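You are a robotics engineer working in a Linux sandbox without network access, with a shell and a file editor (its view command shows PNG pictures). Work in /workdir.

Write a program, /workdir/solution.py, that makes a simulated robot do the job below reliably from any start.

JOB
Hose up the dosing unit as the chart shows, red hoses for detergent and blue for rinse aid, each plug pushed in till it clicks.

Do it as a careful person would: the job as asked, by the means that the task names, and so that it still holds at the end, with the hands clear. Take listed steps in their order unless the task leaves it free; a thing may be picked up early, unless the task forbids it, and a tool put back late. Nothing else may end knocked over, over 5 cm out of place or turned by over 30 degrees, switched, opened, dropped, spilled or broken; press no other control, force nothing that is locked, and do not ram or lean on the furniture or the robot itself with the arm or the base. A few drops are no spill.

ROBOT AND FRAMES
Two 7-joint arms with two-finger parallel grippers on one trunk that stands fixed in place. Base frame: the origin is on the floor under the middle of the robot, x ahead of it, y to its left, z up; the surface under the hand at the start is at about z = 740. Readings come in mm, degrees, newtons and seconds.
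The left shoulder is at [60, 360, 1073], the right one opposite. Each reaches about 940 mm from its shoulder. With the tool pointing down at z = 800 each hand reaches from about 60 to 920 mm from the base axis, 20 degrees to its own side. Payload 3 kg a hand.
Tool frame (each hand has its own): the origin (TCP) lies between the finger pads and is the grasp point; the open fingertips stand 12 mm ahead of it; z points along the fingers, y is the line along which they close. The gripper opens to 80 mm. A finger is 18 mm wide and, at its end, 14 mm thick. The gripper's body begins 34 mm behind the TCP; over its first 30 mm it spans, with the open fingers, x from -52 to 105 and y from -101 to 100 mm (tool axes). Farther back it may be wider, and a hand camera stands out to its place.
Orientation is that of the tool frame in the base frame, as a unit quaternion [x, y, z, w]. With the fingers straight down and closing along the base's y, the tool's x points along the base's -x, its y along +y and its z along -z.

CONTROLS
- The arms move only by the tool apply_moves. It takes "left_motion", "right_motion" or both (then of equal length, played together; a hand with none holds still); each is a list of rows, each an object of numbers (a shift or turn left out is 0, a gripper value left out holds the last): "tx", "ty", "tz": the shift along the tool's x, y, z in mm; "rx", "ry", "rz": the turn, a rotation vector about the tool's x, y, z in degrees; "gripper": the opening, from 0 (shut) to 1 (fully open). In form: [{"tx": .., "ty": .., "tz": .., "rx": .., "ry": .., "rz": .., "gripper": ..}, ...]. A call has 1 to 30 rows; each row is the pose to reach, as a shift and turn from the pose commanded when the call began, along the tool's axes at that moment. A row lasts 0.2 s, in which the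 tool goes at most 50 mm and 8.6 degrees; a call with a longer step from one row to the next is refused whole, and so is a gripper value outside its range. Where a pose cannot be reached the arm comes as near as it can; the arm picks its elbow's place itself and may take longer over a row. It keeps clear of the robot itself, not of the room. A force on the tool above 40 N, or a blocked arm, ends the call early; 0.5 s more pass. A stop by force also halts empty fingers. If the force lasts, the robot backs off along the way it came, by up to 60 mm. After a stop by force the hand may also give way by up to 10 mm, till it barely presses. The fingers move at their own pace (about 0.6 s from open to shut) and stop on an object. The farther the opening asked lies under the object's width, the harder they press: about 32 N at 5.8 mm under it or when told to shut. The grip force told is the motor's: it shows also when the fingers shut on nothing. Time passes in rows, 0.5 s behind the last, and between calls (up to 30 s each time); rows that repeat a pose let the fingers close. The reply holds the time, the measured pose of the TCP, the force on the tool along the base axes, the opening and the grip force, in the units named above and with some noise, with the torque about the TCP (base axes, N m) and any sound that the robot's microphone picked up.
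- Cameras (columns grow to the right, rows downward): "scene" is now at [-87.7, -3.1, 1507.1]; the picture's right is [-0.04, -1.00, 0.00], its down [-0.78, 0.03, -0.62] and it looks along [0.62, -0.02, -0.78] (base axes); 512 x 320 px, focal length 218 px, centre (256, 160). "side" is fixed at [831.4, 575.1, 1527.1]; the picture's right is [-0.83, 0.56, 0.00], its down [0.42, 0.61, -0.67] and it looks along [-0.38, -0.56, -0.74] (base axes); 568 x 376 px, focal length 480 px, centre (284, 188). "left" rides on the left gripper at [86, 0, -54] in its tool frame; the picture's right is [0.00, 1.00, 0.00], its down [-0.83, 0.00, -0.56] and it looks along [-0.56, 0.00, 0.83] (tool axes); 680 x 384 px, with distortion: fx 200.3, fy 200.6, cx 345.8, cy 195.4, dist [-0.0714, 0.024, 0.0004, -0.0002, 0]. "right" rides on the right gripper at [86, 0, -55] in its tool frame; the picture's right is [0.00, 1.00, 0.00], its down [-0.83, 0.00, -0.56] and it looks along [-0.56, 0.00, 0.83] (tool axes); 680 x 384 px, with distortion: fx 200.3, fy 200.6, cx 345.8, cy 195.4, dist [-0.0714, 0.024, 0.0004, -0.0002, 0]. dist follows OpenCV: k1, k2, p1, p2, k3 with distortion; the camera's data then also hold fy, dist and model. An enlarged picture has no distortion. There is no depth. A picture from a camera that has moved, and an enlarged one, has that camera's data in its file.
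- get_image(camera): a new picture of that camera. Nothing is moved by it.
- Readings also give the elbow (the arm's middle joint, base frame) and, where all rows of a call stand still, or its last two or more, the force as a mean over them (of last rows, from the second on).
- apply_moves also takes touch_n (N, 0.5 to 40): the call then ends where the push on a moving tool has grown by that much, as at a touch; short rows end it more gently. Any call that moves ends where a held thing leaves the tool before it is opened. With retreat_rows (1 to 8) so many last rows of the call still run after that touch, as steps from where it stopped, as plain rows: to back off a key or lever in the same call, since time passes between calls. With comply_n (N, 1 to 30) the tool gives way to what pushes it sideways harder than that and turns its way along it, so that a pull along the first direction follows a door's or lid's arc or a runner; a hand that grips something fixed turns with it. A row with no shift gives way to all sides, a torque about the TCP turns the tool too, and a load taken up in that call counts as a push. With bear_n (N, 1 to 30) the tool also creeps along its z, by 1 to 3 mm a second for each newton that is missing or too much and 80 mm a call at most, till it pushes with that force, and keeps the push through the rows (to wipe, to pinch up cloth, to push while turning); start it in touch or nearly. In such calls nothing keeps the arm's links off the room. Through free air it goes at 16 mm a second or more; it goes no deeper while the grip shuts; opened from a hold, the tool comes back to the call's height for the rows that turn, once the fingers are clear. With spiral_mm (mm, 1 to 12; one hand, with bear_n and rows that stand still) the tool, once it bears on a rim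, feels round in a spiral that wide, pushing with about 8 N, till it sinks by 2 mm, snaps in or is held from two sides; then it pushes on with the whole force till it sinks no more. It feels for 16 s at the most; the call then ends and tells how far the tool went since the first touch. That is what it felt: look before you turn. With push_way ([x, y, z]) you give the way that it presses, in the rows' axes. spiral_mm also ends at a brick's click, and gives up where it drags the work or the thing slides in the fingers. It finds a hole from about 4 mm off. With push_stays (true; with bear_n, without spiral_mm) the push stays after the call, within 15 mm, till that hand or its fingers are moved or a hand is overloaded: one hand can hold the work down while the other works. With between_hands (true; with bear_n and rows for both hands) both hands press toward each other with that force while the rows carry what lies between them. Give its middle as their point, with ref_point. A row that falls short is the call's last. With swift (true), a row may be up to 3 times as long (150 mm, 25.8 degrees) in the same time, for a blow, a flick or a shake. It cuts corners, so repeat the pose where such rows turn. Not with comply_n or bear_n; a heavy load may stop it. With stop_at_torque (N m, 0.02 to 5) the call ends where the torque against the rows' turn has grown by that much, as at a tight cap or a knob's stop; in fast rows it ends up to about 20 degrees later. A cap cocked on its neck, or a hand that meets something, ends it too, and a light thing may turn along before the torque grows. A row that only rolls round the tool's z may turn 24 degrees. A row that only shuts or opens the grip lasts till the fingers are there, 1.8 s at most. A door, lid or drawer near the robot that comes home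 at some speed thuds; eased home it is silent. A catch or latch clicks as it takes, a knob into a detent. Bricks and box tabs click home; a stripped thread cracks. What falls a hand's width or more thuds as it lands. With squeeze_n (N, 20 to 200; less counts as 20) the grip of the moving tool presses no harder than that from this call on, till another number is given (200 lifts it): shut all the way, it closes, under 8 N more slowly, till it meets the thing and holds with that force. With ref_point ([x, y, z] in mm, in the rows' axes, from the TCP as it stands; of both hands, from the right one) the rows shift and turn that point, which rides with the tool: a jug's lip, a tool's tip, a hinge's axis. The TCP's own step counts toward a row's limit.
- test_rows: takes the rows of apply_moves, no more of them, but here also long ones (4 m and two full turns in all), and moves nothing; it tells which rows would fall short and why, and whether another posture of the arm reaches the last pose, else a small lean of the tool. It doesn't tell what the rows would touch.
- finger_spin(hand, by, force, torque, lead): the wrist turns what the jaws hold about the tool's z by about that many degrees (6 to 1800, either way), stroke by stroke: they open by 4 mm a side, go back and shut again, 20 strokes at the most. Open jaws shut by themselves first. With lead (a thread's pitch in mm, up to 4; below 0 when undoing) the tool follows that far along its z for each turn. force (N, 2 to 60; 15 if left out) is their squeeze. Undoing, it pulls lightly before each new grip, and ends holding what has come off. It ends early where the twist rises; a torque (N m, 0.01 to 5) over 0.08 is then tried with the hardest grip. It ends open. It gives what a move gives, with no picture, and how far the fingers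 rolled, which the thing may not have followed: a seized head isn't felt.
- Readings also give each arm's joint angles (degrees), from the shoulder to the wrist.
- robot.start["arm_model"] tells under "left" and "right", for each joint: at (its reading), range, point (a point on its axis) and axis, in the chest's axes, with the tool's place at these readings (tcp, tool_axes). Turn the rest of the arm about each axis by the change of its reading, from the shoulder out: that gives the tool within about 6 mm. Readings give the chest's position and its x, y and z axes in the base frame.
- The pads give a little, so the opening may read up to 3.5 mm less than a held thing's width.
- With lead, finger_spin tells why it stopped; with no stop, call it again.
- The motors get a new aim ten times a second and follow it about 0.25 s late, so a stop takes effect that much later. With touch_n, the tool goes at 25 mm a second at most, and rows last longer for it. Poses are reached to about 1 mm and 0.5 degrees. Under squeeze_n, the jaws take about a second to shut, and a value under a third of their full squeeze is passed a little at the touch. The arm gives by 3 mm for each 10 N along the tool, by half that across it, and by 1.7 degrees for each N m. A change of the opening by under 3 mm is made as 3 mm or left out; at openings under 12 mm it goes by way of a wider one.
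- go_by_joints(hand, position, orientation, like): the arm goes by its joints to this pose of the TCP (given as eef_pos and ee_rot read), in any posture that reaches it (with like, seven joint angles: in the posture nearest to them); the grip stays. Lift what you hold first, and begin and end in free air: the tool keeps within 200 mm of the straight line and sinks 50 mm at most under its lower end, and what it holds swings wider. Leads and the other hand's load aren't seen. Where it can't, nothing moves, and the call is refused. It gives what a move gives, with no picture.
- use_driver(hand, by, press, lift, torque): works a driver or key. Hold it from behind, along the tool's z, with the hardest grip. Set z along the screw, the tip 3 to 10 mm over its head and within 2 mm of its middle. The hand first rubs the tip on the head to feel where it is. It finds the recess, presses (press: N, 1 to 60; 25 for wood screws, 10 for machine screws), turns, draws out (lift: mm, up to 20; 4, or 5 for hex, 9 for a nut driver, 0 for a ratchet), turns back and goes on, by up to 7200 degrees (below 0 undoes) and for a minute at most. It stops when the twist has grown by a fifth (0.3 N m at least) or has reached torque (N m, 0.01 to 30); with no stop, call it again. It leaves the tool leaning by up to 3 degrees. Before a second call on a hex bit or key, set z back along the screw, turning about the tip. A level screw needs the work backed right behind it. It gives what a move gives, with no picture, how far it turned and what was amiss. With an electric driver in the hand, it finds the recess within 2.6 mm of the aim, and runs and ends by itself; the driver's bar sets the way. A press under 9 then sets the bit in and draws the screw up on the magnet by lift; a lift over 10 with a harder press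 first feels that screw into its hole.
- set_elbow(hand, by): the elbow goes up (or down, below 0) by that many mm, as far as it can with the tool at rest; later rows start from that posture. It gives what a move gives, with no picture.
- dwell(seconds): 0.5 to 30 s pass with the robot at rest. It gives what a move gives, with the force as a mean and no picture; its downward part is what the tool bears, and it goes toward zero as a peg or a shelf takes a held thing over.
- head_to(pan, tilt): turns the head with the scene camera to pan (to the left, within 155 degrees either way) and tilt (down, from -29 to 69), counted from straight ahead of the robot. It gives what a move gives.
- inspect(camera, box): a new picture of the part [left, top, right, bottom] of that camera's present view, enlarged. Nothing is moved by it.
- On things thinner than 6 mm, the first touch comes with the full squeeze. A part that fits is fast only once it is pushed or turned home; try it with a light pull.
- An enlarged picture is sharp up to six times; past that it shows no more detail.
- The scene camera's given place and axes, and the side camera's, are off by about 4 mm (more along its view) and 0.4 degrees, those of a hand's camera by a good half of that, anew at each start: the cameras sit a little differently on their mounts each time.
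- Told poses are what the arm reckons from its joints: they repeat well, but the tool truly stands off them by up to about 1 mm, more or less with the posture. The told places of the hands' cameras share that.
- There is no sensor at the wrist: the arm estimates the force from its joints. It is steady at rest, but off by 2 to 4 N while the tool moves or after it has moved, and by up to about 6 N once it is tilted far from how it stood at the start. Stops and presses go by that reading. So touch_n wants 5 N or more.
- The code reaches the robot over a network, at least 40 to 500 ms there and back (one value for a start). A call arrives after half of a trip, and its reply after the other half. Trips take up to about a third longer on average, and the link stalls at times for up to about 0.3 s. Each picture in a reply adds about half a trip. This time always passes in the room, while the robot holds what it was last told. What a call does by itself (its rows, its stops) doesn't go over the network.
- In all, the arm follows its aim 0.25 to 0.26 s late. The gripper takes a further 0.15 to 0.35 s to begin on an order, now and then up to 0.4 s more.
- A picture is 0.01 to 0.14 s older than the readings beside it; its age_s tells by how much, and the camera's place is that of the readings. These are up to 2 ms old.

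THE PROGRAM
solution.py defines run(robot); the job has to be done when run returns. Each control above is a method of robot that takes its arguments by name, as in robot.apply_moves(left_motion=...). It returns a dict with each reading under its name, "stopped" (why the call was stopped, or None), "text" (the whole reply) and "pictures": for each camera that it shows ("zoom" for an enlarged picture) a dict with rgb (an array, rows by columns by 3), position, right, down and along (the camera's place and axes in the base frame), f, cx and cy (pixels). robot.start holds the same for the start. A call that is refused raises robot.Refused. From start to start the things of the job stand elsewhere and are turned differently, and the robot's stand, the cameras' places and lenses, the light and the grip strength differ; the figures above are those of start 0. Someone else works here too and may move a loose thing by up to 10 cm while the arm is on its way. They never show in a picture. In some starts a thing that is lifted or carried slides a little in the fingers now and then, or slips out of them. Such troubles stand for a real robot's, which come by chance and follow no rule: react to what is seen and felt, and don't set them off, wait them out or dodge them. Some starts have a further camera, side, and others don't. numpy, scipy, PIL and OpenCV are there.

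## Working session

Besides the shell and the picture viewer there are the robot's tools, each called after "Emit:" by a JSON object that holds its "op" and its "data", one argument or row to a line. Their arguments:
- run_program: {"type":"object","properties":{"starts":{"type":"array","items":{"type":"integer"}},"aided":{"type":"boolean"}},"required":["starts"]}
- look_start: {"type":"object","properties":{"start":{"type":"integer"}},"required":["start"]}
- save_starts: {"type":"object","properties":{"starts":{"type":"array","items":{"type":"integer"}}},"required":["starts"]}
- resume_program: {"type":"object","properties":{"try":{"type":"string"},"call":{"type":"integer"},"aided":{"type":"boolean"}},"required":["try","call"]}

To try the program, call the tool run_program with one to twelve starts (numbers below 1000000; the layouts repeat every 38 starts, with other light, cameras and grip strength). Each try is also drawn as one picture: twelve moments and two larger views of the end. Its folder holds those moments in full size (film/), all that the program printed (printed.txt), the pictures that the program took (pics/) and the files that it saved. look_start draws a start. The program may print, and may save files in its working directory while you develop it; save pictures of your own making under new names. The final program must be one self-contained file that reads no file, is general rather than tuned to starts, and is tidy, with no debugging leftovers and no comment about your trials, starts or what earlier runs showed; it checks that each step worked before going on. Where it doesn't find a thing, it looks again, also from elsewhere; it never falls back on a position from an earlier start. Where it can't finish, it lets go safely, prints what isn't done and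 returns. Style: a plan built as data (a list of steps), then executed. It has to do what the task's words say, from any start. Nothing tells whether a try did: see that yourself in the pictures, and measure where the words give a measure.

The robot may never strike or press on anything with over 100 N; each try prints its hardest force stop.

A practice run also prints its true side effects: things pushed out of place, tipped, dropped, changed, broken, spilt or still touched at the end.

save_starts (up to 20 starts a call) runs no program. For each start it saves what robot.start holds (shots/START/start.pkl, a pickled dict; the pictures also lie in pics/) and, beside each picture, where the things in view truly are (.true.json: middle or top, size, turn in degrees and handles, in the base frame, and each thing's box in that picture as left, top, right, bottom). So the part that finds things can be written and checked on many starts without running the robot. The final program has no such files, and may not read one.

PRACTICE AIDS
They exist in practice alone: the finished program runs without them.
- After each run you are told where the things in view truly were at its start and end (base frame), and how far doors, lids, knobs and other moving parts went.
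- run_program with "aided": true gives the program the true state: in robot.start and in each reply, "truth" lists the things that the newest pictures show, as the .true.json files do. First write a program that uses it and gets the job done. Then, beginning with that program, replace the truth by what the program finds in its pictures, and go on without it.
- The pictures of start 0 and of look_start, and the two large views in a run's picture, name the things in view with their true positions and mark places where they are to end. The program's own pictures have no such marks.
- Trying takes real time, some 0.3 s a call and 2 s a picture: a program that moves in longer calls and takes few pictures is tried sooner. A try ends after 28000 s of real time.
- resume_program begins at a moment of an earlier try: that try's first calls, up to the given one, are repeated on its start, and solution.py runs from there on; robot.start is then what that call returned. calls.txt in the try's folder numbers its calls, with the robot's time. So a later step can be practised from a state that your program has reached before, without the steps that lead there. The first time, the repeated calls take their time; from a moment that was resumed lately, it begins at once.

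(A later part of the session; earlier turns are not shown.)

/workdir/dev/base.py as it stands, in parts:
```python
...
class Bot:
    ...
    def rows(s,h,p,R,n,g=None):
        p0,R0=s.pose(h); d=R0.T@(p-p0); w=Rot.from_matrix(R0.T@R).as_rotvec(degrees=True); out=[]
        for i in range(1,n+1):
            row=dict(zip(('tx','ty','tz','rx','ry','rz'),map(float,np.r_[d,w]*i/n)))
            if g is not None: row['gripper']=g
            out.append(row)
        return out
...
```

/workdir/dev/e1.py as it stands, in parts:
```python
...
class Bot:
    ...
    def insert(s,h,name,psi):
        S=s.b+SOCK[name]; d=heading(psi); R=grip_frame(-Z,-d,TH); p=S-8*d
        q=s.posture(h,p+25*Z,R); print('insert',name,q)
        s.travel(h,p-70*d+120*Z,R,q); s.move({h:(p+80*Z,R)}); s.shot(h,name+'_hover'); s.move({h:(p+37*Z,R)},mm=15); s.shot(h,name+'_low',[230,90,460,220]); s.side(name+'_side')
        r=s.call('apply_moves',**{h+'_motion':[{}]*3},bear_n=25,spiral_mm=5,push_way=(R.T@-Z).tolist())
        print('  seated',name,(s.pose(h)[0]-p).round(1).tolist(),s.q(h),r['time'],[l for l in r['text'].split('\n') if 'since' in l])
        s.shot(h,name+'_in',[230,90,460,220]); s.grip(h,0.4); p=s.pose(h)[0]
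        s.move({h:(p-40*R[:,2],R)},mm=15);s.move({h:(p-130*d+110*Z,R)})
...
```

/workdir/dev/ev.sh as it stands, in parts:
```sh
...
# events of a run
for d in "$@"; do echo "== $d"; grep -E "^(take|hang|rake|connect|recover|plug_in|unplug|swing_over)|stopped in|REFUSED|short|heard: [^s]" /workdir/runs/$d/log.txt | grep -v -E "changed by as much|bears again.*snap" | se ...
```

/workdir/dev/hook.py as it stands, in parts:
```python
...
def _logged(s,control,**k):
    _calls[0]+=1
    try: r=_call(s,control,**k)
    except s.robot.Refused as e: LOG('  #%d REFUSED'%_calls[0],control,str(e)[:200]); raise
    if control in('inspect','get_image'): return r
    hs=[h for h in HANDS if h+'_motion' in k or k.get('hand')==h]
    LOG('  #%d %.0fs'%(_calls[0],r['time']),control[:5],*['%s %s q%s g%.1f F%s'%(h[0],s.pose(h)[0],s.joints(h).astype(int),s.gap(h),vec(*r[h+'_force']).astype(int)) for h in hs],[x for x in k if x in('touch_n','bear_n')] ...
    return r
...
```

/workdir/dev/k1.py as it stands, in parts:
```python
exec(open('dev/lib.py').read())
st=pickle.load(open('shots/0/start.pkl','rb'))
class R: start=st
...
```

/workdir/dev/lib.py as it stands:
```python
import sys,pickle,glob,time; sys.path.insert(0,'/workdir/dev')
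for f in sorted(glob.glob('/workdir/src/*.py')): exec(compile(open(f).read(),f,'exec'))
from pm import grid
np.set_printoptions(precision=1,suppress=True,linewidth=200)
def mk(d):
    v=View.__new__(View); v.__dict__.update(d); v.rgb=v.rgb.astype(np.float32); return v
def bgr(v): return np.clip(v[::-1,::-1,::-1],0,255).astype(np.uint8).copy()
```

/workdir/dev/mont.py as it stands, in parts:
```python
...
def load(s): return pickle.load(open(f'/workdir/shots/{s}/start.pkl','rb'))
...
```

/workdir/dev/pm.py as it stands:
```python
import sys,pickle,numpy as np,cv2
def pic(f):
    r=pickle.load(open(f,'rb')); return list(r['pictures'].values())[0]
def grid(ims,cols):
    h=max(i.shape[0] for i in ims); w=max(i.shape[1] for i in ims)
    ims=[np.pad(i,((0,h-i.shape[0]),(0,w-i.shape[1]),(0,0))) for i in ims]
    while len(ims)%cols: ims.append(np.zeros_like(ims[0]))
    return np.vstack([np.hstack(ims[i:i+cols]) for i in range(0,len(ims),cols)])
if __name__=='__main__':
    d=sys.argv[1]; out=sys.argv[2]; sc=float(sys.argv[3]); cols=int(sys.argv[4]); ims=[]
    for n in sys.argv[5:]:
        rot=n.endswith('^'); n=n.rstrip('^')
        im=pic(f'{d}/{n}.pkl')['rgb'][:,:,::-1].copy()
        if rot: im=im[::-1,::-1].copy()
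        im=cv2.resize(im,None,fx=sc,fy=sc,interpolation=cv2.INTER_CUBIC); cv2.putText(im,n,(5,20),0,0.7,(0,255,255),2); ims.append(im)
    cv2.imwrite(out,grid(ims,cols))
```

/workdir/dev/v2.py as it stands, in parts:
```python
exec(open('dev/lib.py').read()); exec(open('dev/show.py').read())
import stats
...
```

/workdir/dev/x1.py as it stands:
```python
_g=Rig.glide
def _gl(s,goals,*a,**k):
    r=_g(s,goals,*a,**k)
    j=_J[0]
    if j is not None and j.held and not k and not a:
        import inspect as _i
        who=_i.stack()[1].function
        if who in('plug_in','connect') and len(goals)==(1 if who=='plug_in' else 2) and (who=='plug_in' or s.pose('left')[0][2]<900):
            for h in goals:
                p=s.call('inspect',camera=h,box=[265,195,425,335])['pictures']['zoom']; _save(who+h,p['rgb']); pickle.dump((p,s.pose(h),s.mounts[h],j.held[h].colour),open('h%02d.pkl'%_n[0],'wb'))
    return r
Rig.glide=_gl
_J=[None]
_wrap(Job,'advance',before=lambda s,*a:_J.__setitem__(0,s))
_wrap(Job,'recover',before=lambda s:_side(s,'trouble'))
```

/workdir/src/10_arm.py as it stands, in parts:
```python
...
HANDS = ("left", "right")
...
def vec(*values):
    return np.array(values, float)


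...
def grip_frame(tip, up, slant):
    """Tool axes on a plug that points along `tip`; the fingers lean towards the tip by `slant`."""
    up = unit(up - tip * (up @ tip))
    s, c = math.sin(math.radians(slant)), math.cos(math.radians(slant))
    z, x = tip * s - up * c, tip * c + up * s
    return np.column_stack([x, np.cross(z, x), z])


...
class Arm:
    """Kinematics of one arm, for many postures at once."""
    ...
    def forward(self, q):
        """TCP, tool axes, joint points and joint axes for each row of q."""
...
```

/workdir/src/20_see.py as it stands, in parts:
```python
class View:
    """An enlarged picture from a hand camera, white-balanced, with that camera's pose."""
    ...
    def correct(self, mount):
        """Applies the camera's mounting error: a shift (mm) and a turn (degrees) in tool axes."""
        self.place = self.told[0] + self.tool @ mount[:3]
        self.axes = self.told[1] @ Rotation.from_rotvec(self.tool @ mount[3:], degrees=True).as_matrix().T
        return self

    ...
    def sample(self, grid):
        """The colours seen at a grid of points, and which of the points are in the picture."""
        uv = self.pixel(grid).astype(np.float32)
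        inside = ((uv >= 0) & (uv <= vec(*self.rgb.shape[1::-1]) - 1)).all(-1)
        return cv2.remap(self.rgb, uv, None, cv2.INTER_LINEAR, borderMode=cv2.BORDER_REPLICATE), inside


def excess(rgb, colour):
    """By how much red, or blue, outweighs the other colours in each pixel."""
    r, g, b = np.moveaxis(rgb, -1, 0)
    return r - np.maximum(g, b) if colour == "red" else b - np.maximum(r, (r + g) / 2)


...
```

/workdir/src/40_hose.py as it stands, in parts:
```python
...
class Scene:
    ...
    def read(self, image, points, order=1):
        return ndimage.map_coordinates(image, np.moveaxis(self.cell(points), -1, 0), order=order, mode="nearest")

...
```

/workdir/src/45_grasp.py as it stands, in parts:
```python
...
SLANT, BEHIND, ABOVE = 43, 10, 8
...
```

View /workdir/view/a.png

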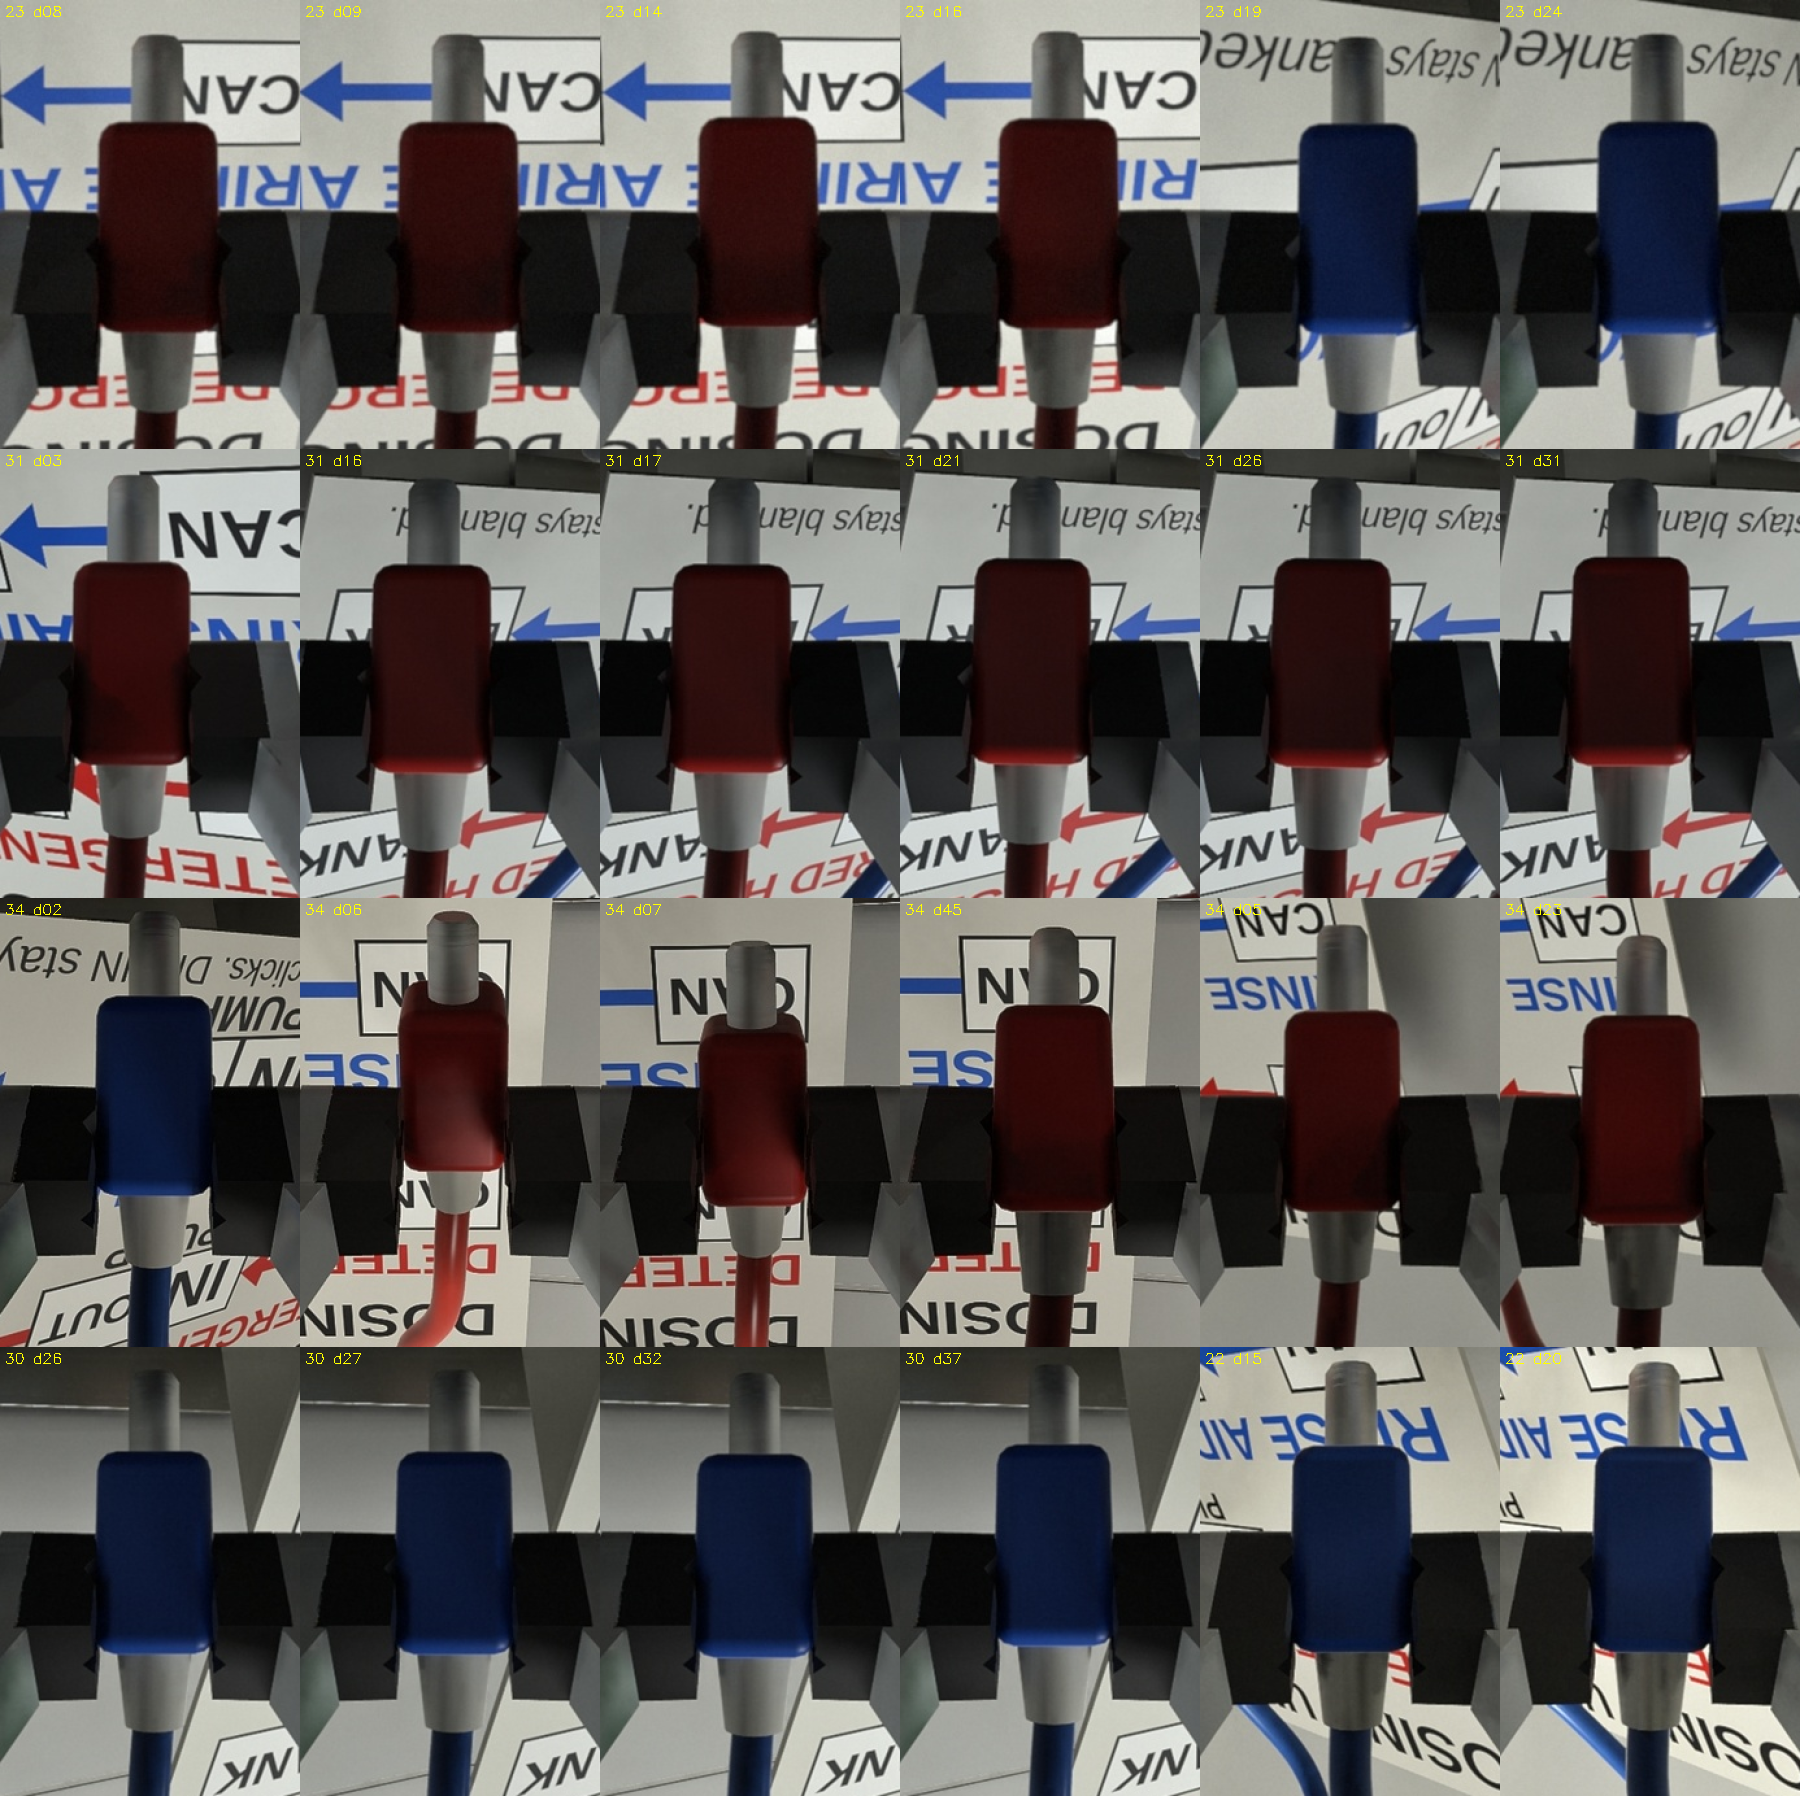

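```bash
cd /workdir && cat > dev/hs.py <<'E'
# collect in-hand pictures with the outcome of the following push
exec(open('dev/lib.py').read())
import re,os
def samples(pat):
    for d in sorted(glob.glob('runs/'+pat)):
        log=open(d+'/log.txt').read().split('\n'); pushes=[]
        for l in log:
            if l.startswith('plug_in'): name=' '.join(l.split()[2:-1])
            if "'bear_n'" in l:
                m=re.search(r'touch: \[(.*?)\]',l); pushes.append((name,'snap' in l,eval('['+m.group(1)+']') if m else [0,0,0],float(re.search(r' g([\d.]+)',l).group(1))))
        fs=sorted(glob.glob(d+'/d*_plug_in*.jpg'),key=lambda f:int(re.search(r'/d(\d+)_',f).group(1)))
        if len(fs)!=len(pushes): 
            if abs(len(fs)-len(pushes))>1 : print('skip',d,len(fs),len(pushes)); continue
        last=None
        for f,p in zip(fs,pushes):
            n=int(re.search(r'/d(\d+)_',f).group(1)); pic,(place,rot),mount,col=pickle.load(open(d+'/h%02d.pkl'%n,'rb'))
            first=last!=n-1 or lastname!=p[0]; last=n; lastname=p[0]
            yield d[5:].replace('_start','/')+' %d'%n,View(pic,'x',rot).correct(mount),place,rot,col,first,p
E
cat > dev/h1.py <<'E'
exec(open('dev/hs.py').read())
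S=[s for s in samples('01[56]_*') if s[5]]; print(len(S)); 
M=grip_frame(X,Z,SLANT); rows=[]
for tag,v,place,rot,col,first,p in S[::3]:
    A=rot@M.T; c=place+A@vec(BEHIND,0,-ABOVE)
    s=np.arange(-40,36,0.1); y=np.arange(-1.5,1.6,.25)
    g=c+s[None,:,None]*A[:,0]+y[:,None,None]*A[:,1]+8.5*A[:,2]
    rgb,ins=v.sample(g); im=np.clip(rgb[:,:,::-1]*1.5,0,255).astype(np.uint8); e=excess(rgb.mean(0),col)
    bar=np.zeros((26,len(s),3),np.uint8); cv2.polylines(bar,[np.column_stack([np.arange(len(s)),22-np.clip(e,-10,80)/4]).astype(np.int32)],False,(0,255,0) if p[1] else (0,0,255))
    rows.append(np.vstack([im,bar]))
cv2.imwrite('view/a.png',grid(rows,2))
E
python dev/h1.py
```

```text
200
```

View /workdir/view/a.png

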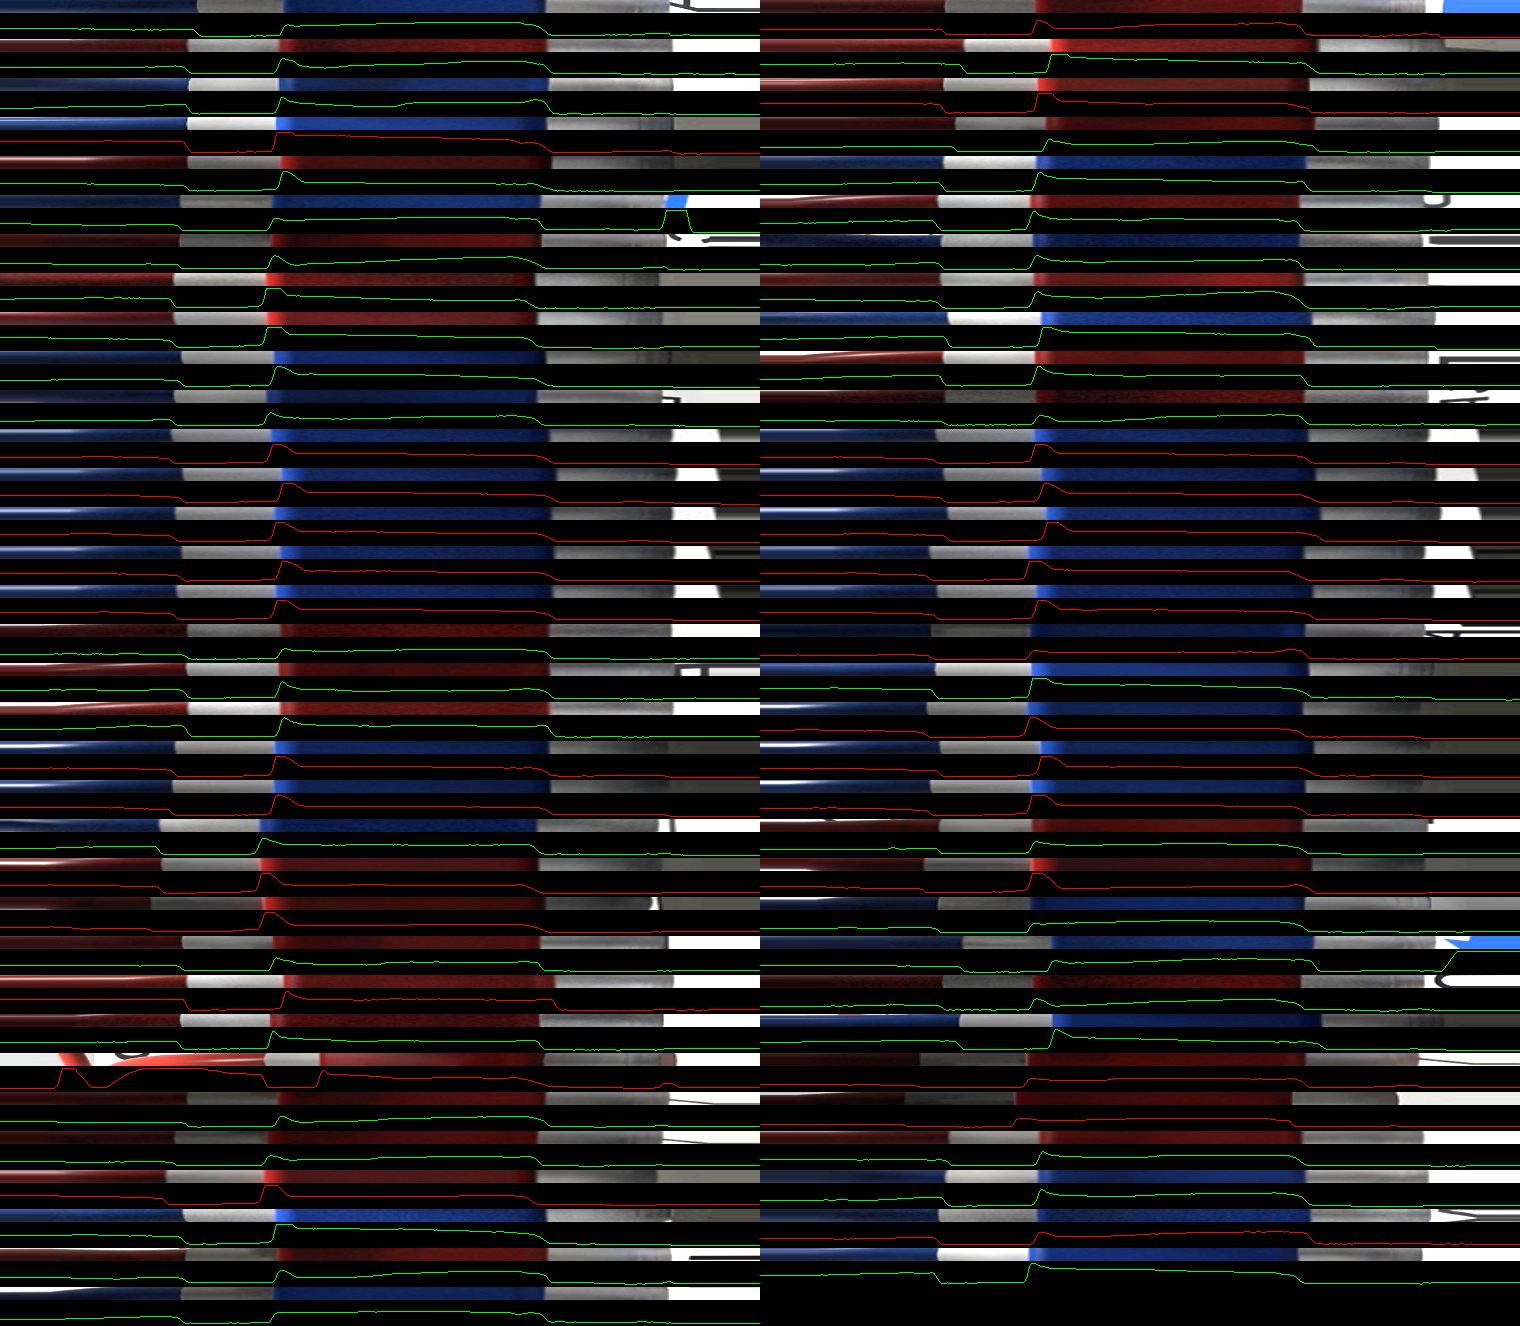

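```bash
cd /workdir && cat > dev/h2.py <<'E'
exec(open('dev/hs.py').read())
M=grip_frame(X,Z,SLANT); out=[]
def edges(v,place,rot,col):
    A=rot@M.T; c=place+A@vec(BEHIND,0,-ABOVE)
    s=np.arange(-40,36,0.1); y=np.arange(-1.5,1.6,.25)
    g=c+s[None,:,None]*A[:,0]+y[:,None,None]*A[:,1]+8.5*A[:,2]
    rgb=v.sample(g)[0].mean(0); sat=excess(rgb,col)/(rgb.max(1)+8); pale=rgb.min(1)
    on=ndimage.median_filter(sat,9)>0.25
    ch=np.flatnonzero(np.diff(on.astype(int))); i=np.searchsorted(ch,400)
    res=[]
    for k in ch[i-2:i+1]:
        w=pale[k-10:k+11]; lo,hi=w[:3].mean(),w[-3:].mean()
        res.append(s[k-10]-0.05+0.1*np.clip((hi-w)/(hi-lo),0,1).sum())
    return res,(v.place-c)@A
for tag,v,place,rot,col,first,p in samples('01[56]_*'):
    if not first: continue
    try: (s3,s2,s1),eye=edges(v,place,rot,col)
    except Exception as e: print(tag,'fail'); continue
    out.append((tag,p[1],s3,s2,s1,p[2][2],p[3],eye,p[0]))
pickle.dump(out,open('dev/edges.pkl','wb'))
im=np.full((700,1000,3),255,np.uint8)
for tag,ok,s3,s2,s1,dz,g,eye,name in out:
    cv2.circle(im,(int((s2-s3-5)*140),int(700-(s1-s2-24.5)*200)),4,(0,160,0) if ok else (0,0,255),-1)
for k in range(6,12): cv2.putText(im,str(k),(int((k-5)*140),690),0,.5,(0,0,0))
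for k in (25,26,27): cv2.putText(im,str(k),(0,int(700-(k-24.5)*200)),0,.5,(0,0,0))
cv2.imwrite('view/a.png',im)
a=np.array([o[2:5] for o in out if o[1]]); print('ok',len(a),a.mean(0),a.std(0),np.median(np.diff(a),0).round(2).tolist(),np.diff(a).std(0).round(2).tolist(),np.mean([o[7] for o in out],0),np.std([o[7] for o in out],0))
print([(o[0],round(o[3]-o[2],1),o[8]) for o in out if not o[1] and o[3]-o[2]<9.55])
print([(o[0],round(o[3]-o[2],1),o[8]) for o in out if o[1] and o[3]-o[2]>9.7])
E
python dev/h2.py
```

```text
016/30 96 fail
ok 112 [-21.7 -12.5  14.4] [0.8 0.7 0.7] [9.2, 26.94] [0.2, 0.25] [ 15.2  -0.3 106.7] [1.3 1.1 2.4]
[('015/0 5', np.float64(9.1), 'detergent CAN'), ('015/0 10', np.float64(9.1), 'detergent CAN'), ('015/0 15', np.float64(8.8), 'detergent CAN'), ('015/0 34', np.float64(9.2), 'detergent CAN'), ('015/1 6', np.float64(9.3), 'detergent CAN'), ('015/1 11', np.float64(9.5), 'TANK'), ('015/1 20', np.float64(8.9), 'BOILER'), ('015/16 19', np.float64(9.5), 'BOILER'), ('016/29 2', np.float64(8.7), 'detergent CAN'), ('016/30 99', np.float64(9.2), 'rinse OUT'), ('016/34 6', np.float64(5.5), 'detergent IN')]
[('016/30 102', np.float64(10.0), 'BOILER'), ('016/35 17', np.float64(10.0), 'rinse CAN')]
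```

View /workdir/view/a.png

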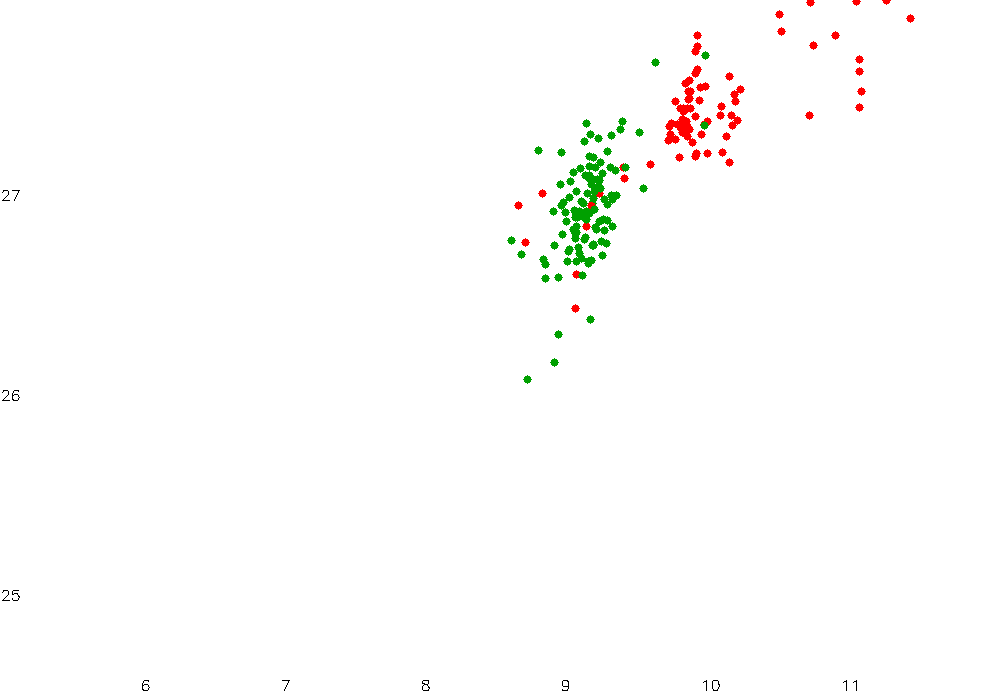

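```bash
cd /workdir && sed -i 's/^_wrap(Job,.recover.,before=lambda s:_side(s,.trouble.))/_r=Job.recover\ndef _rec(s): _side(s,"trouble"); return _r(s)\nJob.recover=_rec/' dev/x1.py; for s in 30 31 33; do echo == $s; grep -B4 "blocked" runs/016_start$s/log.txt | cut -c1-200 | sed -E 's/array//g; s/ +/ /g' | head -11; done; for s in 28 29 30 34; do echo == $s; grep -B3 -A3 "left the tool" runs/016_start$s/log.txt | sed -E 's/array//g; s/ +/ /g; s/q\[[^]]*\] //g' | grep -v ^recover | cut -c1-170 | head -13; done
```

```text
== 30
 #317 384s go_by l [ 418.7 371.1 1079.8] q[ 3 -26 -4 142 -2 75 -23] g80.0 F[ 0 0 -1] 
 #318 385s go_by l [ 379.2 540.8 1079.7] q[ -6 -35 -21 148 -13 64 -63] g80.0 F[ 1 0 -1] 
take right (([ 353.8, -304.2, 748.5]), ([ 0.1, -1. , 0. ]), 17, (0, 0, 1, 0, 0, 0))
 #319 387s go_by r [ 423.4 -256.8 1001.7] q[ 23 -13 -3 142 -9 69 -29] g80.0 F[-1 1 0] 
 #320 391s go_by r [ 398.8 -312.7 930.3] q[ 36 -22 -29 162 -23 43 -62] g80.0 F[0 0 0] stopped (right hand): the arm was blocked (forearm on something outside); the commanded pose is now the measur
== 31
 #197 288s go_by l [ 416.9 370.1 1080.2] q[ 6 -27 -7 142 -3 76 -21] g79.9 F[ 0 -2 0] 
 #198 290s go_by l [ 376. 539.8 1080.2] q[ -5 -35 -21 149 -13 65 -63] g79.9 F[ 0 -1 0] 
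take right (([ 360.6, -398. , 748.5]), ([-0.3, -1. , 0. ]), 17, (0, 0, 1, 0, 0, 0))
 #199 291s go_by r [ 424.8 -303.5 1001.8] q[ 11 -17 1 146 -8 65 -25] g79.7 F[0 0 0] 
 #200 294s go_by r [ 404.3 -394. 940.9] q[ 22 -24 -30 162 -22 43 -56] g79.7 F[-1 0 0] stopped (right hand): the arm was blocked (forearm on something outside); the commanded pose is now the mea
--
 #215 312s go_by l [ 416.3 370.5 1080.6] q[ 5 -27 -6 142 -2 75 -22] g79.9 F[ 0 -3 0] 
 #216 314s go_by l [ 375.9 539.8 1080. ] q[ -5 -36 -21 149 -13 65 -62] g79.9 F[ 0 -1 0] 
take right (([ 360.8, -398. , 748.5]), ([-0.3, -1. , 0. ]), 17, (0, 0, 1, 0, 0, 0))
 #217 316s go_by r [ 424.9 -303.5 1002.2] q[ 10 -17 5 146 -15 66 -27] g79.7 F[0 0 0] 
 #218 319s go_by r [ 401.4 -395.5 936.5] q[ 21 -24 -28 163 -22 42 -58] g79.7 F[ 0 0 -1] stopped (right hand): the arm was blocked (forearm on something outside); the commanded pose is now the mea
== 33
 #338 490s go_by l [ 418. 370.4 1080.4] q[ 5 -26 -6 142 -3 76 -22] g79.9 F[ 0 -1 -2] 
 #339 492s go_by l [ 379.2 540.3 1080.4] q[ -5 -35 -21 148 -13 65 -63] g79.9 F[-1 -1 0] 
take right (([ 361.9, -291.4, 748.5]), ([-0.3, -1. , 0. ]), 17, (0, 0, 1, 0, 0, 0))
 #340 493s go_by r [ 422.2 -250.4 1002.2] q[ 19 -15 -1 143 -2 67 -12] g79.8 F[-1 0 2] 
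 #341 496s go_by r [ 412. -301.6 956.9] q[ 35 -22 -25 158 -19 48 -31] g79.8 F[0 1 3] stopped (right hand): the arm was blocked (forearm on something outside); the commanded pose is now the measur
--
 #357 517s go_by l [ 417.9 370.9 1080.3] q[ 5 -26 -6 141 -3 76 -22] g79.9 F[ 0 0 -1] 
 #358 519s go_by l [ 378.8 540.7 1080. ] q[ -7 -34 -20 148 -12 65 -63] g79.9 F[ 0 0 -2] 
take right (([ 361.7, -291.2, 748.5]), ([-0.3, -1. , 0. ]), 17, (0, 0, 1, 0, 0, 0))
 #359 520s go_by r [ 422.4 -250.7 1001.7] q[ 21 -15 0 144 -13 67 -17] g79.8 F[0 2 1] 
 #360 523s go_by r [ 408.7 -298.8 950.7] q[ 35 -23 -25 159 -23 46 -35] g79.8 F[1 1 2] stopped (right hand): the arm was blocked (forearm on something outside); the commanded pose is now the measur
== 28
 #280 555s apply r [ 360.1 -261.5 757.5] g16.2 F[0 0 2] 
 #281 556s apply l [388.4 237.5 780.9] g16.2 F[-1 0 0] r [ 360. -256.5 781.5] g16.2 F[-2 0 0] 
 #282 558s apply l [387.7 227.6 826. ] g16.2 F[-1 0 0] r [ 359.7 -247.2 826.9] g16.2 F[-1 -1 1] 
 #283 560s apply l [392.9 125. 888.9] g16.2 F[0 1 0] r [ 377. -294.1 889.6] g0.0 F[-2 0 1] stopped in row 5 (right hand): the held thing left the tool; the commanded pose
 #285 563s dwell 
== 29
 #272 484s apply l [355.2 250.1 780.3] g16.3 F[ 1 1 -1] 
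 #273 486s apply l [355.4 249.1 810.5] g16.3 F[1 2 0] 
hang left (([358.1, 359.8, 748.5]), ([0., 1., 0.]), 17, (20, 0, 1, 0, 0, 0))
 #274 488s go_by l [371. 241.5 944.3] g0.0 F[0 2 0] stopped (left hand): the held thing left the tool; the commanded pose is now the measured one heard: thud
 #276 490s dwell 
== 30
 #238 291s apply r [ 336.7 -299.6 755.8] g29.0 F[-1 -1 0] ['touch_n'] 
 #239 292s apply r [ 336.7 -299.5 755.8] g17.0 F[-1 -2 0] 
 #240 293s apply r [ 337.3 -300.3 780.9] g17.0 F[-2 -1 -2] 
 #241 294s apply r [ 365.3 -298.7 811.1] g0.0 F[-1 -1 0] stopped in row 2 (right hand): the held thing left the tool; the commanded pose is now the measured one
 #243 296s dwell 
--
 #721 979s apply l [351. 163.8 827. ] g16.2 F[0 0 0] r [ 377.9 -302. 826. ] g16.2 F[-2 -2 -2] 
 #722 981s apply l [400.6 73.3 979.7] g16.2 F[ 0 0 -1] r [ 400. -266.8 980.9] g16.2 F[ 0 0 -2] 
plug_in right BOILER 25
 #723 983s go_by r [ 421.6 -255.2 962.7] g0.0 F[ 1 0 -1] stopped (right hand): the held thing left the tool; the commanded pose is now the measured one heard: thud
 #725 985s dwell 
--
plug_in right BOILER 25
== 34
 #1327 2255s apply r [ 360.9 -252. 756.7] g29.2 F[-1 0 0] ['touch_n'] 
 #1328 2256s apply r [ 360.9 -252.1 756.8] g16.9 F[-1 0 0] 
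 #1329 2257s apply l [349.1 231.2 782.4] g16.9 F[0 0 0] r [ 360.5 -247.4 781.4] g16.9 F[-2 0 -3] 
 #1330 2259s apply l [348.3 221.8 826.7] g16.2 F[-1 0 0] r [ 360.3 -237.9 826.8] g0.0 F[-2 -1 -3] stopped in row 2 (right hand): the held thing left the tool; the command
 #1332 2261s dwell 
```

```bash
cd /workdir && cat > dev/k4.py <<'E'
exec(open('dev/lib.py').read())
import re
st=pickle.load(open('shots/0/start.pkl','rb')); A={h[0]:Arm(st,h) for h in HANDS}; pts=[]
for d in sorted(glob.glob('runs/01[356]_*')):
    try: L=open(d+'/log.txt').read()
    except: continue
    m=re.search(r"'pump': \(array\(\[ *([-\d.]+), *([-\d.]+)",L); px,py=float(m.group(1)),float(m.group(2))
    for l in L.split('\n'):
        for h,q in re.findall(r' ([lr]) \[[^]]*\] q\[([^]]*)\]',l):
            P=A[h].forward(np.array(q.split(),float))[2][0]; e=P[3]
            pts.append((h=='r',e[0]-px,e[1]-py,e[2],'blocked' in l,e[0],px))
            if 'blocked' in l: print(d,h,'elbow',e.round(),'rel',(e-[px,py,0]).round(),'j5',P[4].round())
pts=np.array(pts); im=np.full((700,1500,3),255,np.uint8)
for r,x,y,z,b,_,_ in sorted(pts.tolist(),key=lambda p:p[4]): cv2.circle(im,(int(750-y),int(-x-100)),5 if b else 1,(0,0,255) if b else (0,130,0) if r else (200,0,0),-1)
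for k in range(200,800,100): cv2.putText(im,str(-k),(0,k-100),0,.5,(0,0,0))
for k in range(-600,701,200): cv2.putText(im,str(k),(750-k,690),0,.5,(0,0,0))
cv2.imwrite('view/a.png',im[100:])
for r in (0,1): p=pts[(pts[:,0]==r)&(pts[:,4]==0)]; print(r,np.sort(p[:,1])[[0,5,20,100]].round())
E
python dev/k4.py; python - <<'E'
import pickle,cv2,glob,sys,numpy as np
sys.path.insert(0,'/workdir/dev'); from pm import grid
ims=[cv2.imread('/workdir/view/a.png')]
s=[pickle.load(open(f'/workdir/shots/{k}/start.pkl','rb'))['pictures'] for k in (30,31,33,34,1,3,5,7,9)]
sd=[p['side']['rgb'][:,:,::-1] for p in s if 'side' in p][:3]
row=np.hstack([cv2.resize(i,(500,331)) for i in sd]); cv2.imwrite('/workdir/view/a.png',np.vstack([ims[0],row]))
E
```

```text
Traceback (most recent call last):
  File "/workdir/dev/k4.py", line 7, in <module>
    m=re.search(r"'pump': \(array\(\[ *([-\d.]+), *([-\d.]+)",L); px,py=float(m.group(1)),float(m.group(2))
                                                                              ^^^^^^^
AttributeError: 'NoneType' object has no attribute 'group'
Traceback (most recent call last):
  File "<stdin>", line 6, in <module>
ValueError: all the input array dimensions except for the concatenation axis must match exactly, but along dimension 1, the array at index 0 has size 1000 and the array at index 1 has size 1500
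```

View /workdir/view/a.png

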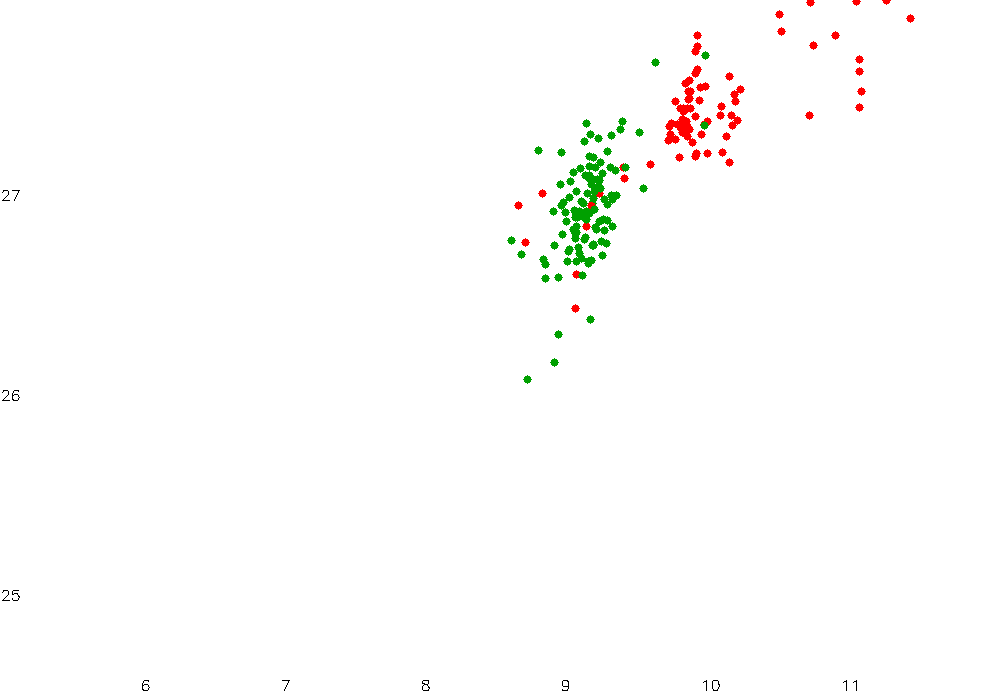

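```bash
cd /workdir && sed -i 's/; px,py=float(m.group(1)),float(m.group(2))/\n    if not m: continue\n    px,py=float(m.group(1)),float(m.group(2))/' dev/k4.py && python dev/k4.py && python - <<'E'
import pickle,cv2,glob,sys,numpy as np
ims=[cv2.imread('/workdir/view/a.png')]
s=[pickle.load(open(f'/workdir/shots/{k}/start.pkl','rb'))['pictures'] for k in (30,31,33,34,1,3,5,7,9)]
sd=[p['side']['rgb'][:,:,::-1] for p in s if 'side' in p][:3]
row=np.hstack([cv2.resize(i,(500,331)) for i in sd]); cv2.imwrite('/workdir/view/a.png',np.vstack([ims[0][250:],row]))
E
```

```text
runs/013_start3 r elbow [ 191. -465. 1353.] rel [-358. -485. 1353.] j5 [ 313. -121. 1209.]
runs/016_start30 r elbow [  42. -423. 1393.] rel [-506. -443. 1393.] j5 [ 331. -331. 1143.]
runs/016_start31 r elbow [  17. -422. 1391.] rel [-530. -442. 1391.] j5 [ 327. -403. 1150.]
runs/016_start31 r elbow [  16. -418. 1391.] rel [-531. -439. 1391.] j5 [ 323. -397. 1147.]
runs/016_start33 r elbow [  40. -417. 1394.] rel [-508. -437. 1394.] j5 [ 345. -317. 1167.]
runs/016_start33 r elbow [  36. -420. 1393.] rel [-512. -440. 1393.] j5 [ 339. -318. 1166.]
0 [-644. -628. -627. -609.]
1 [-680. -650. -638. -637.]
```

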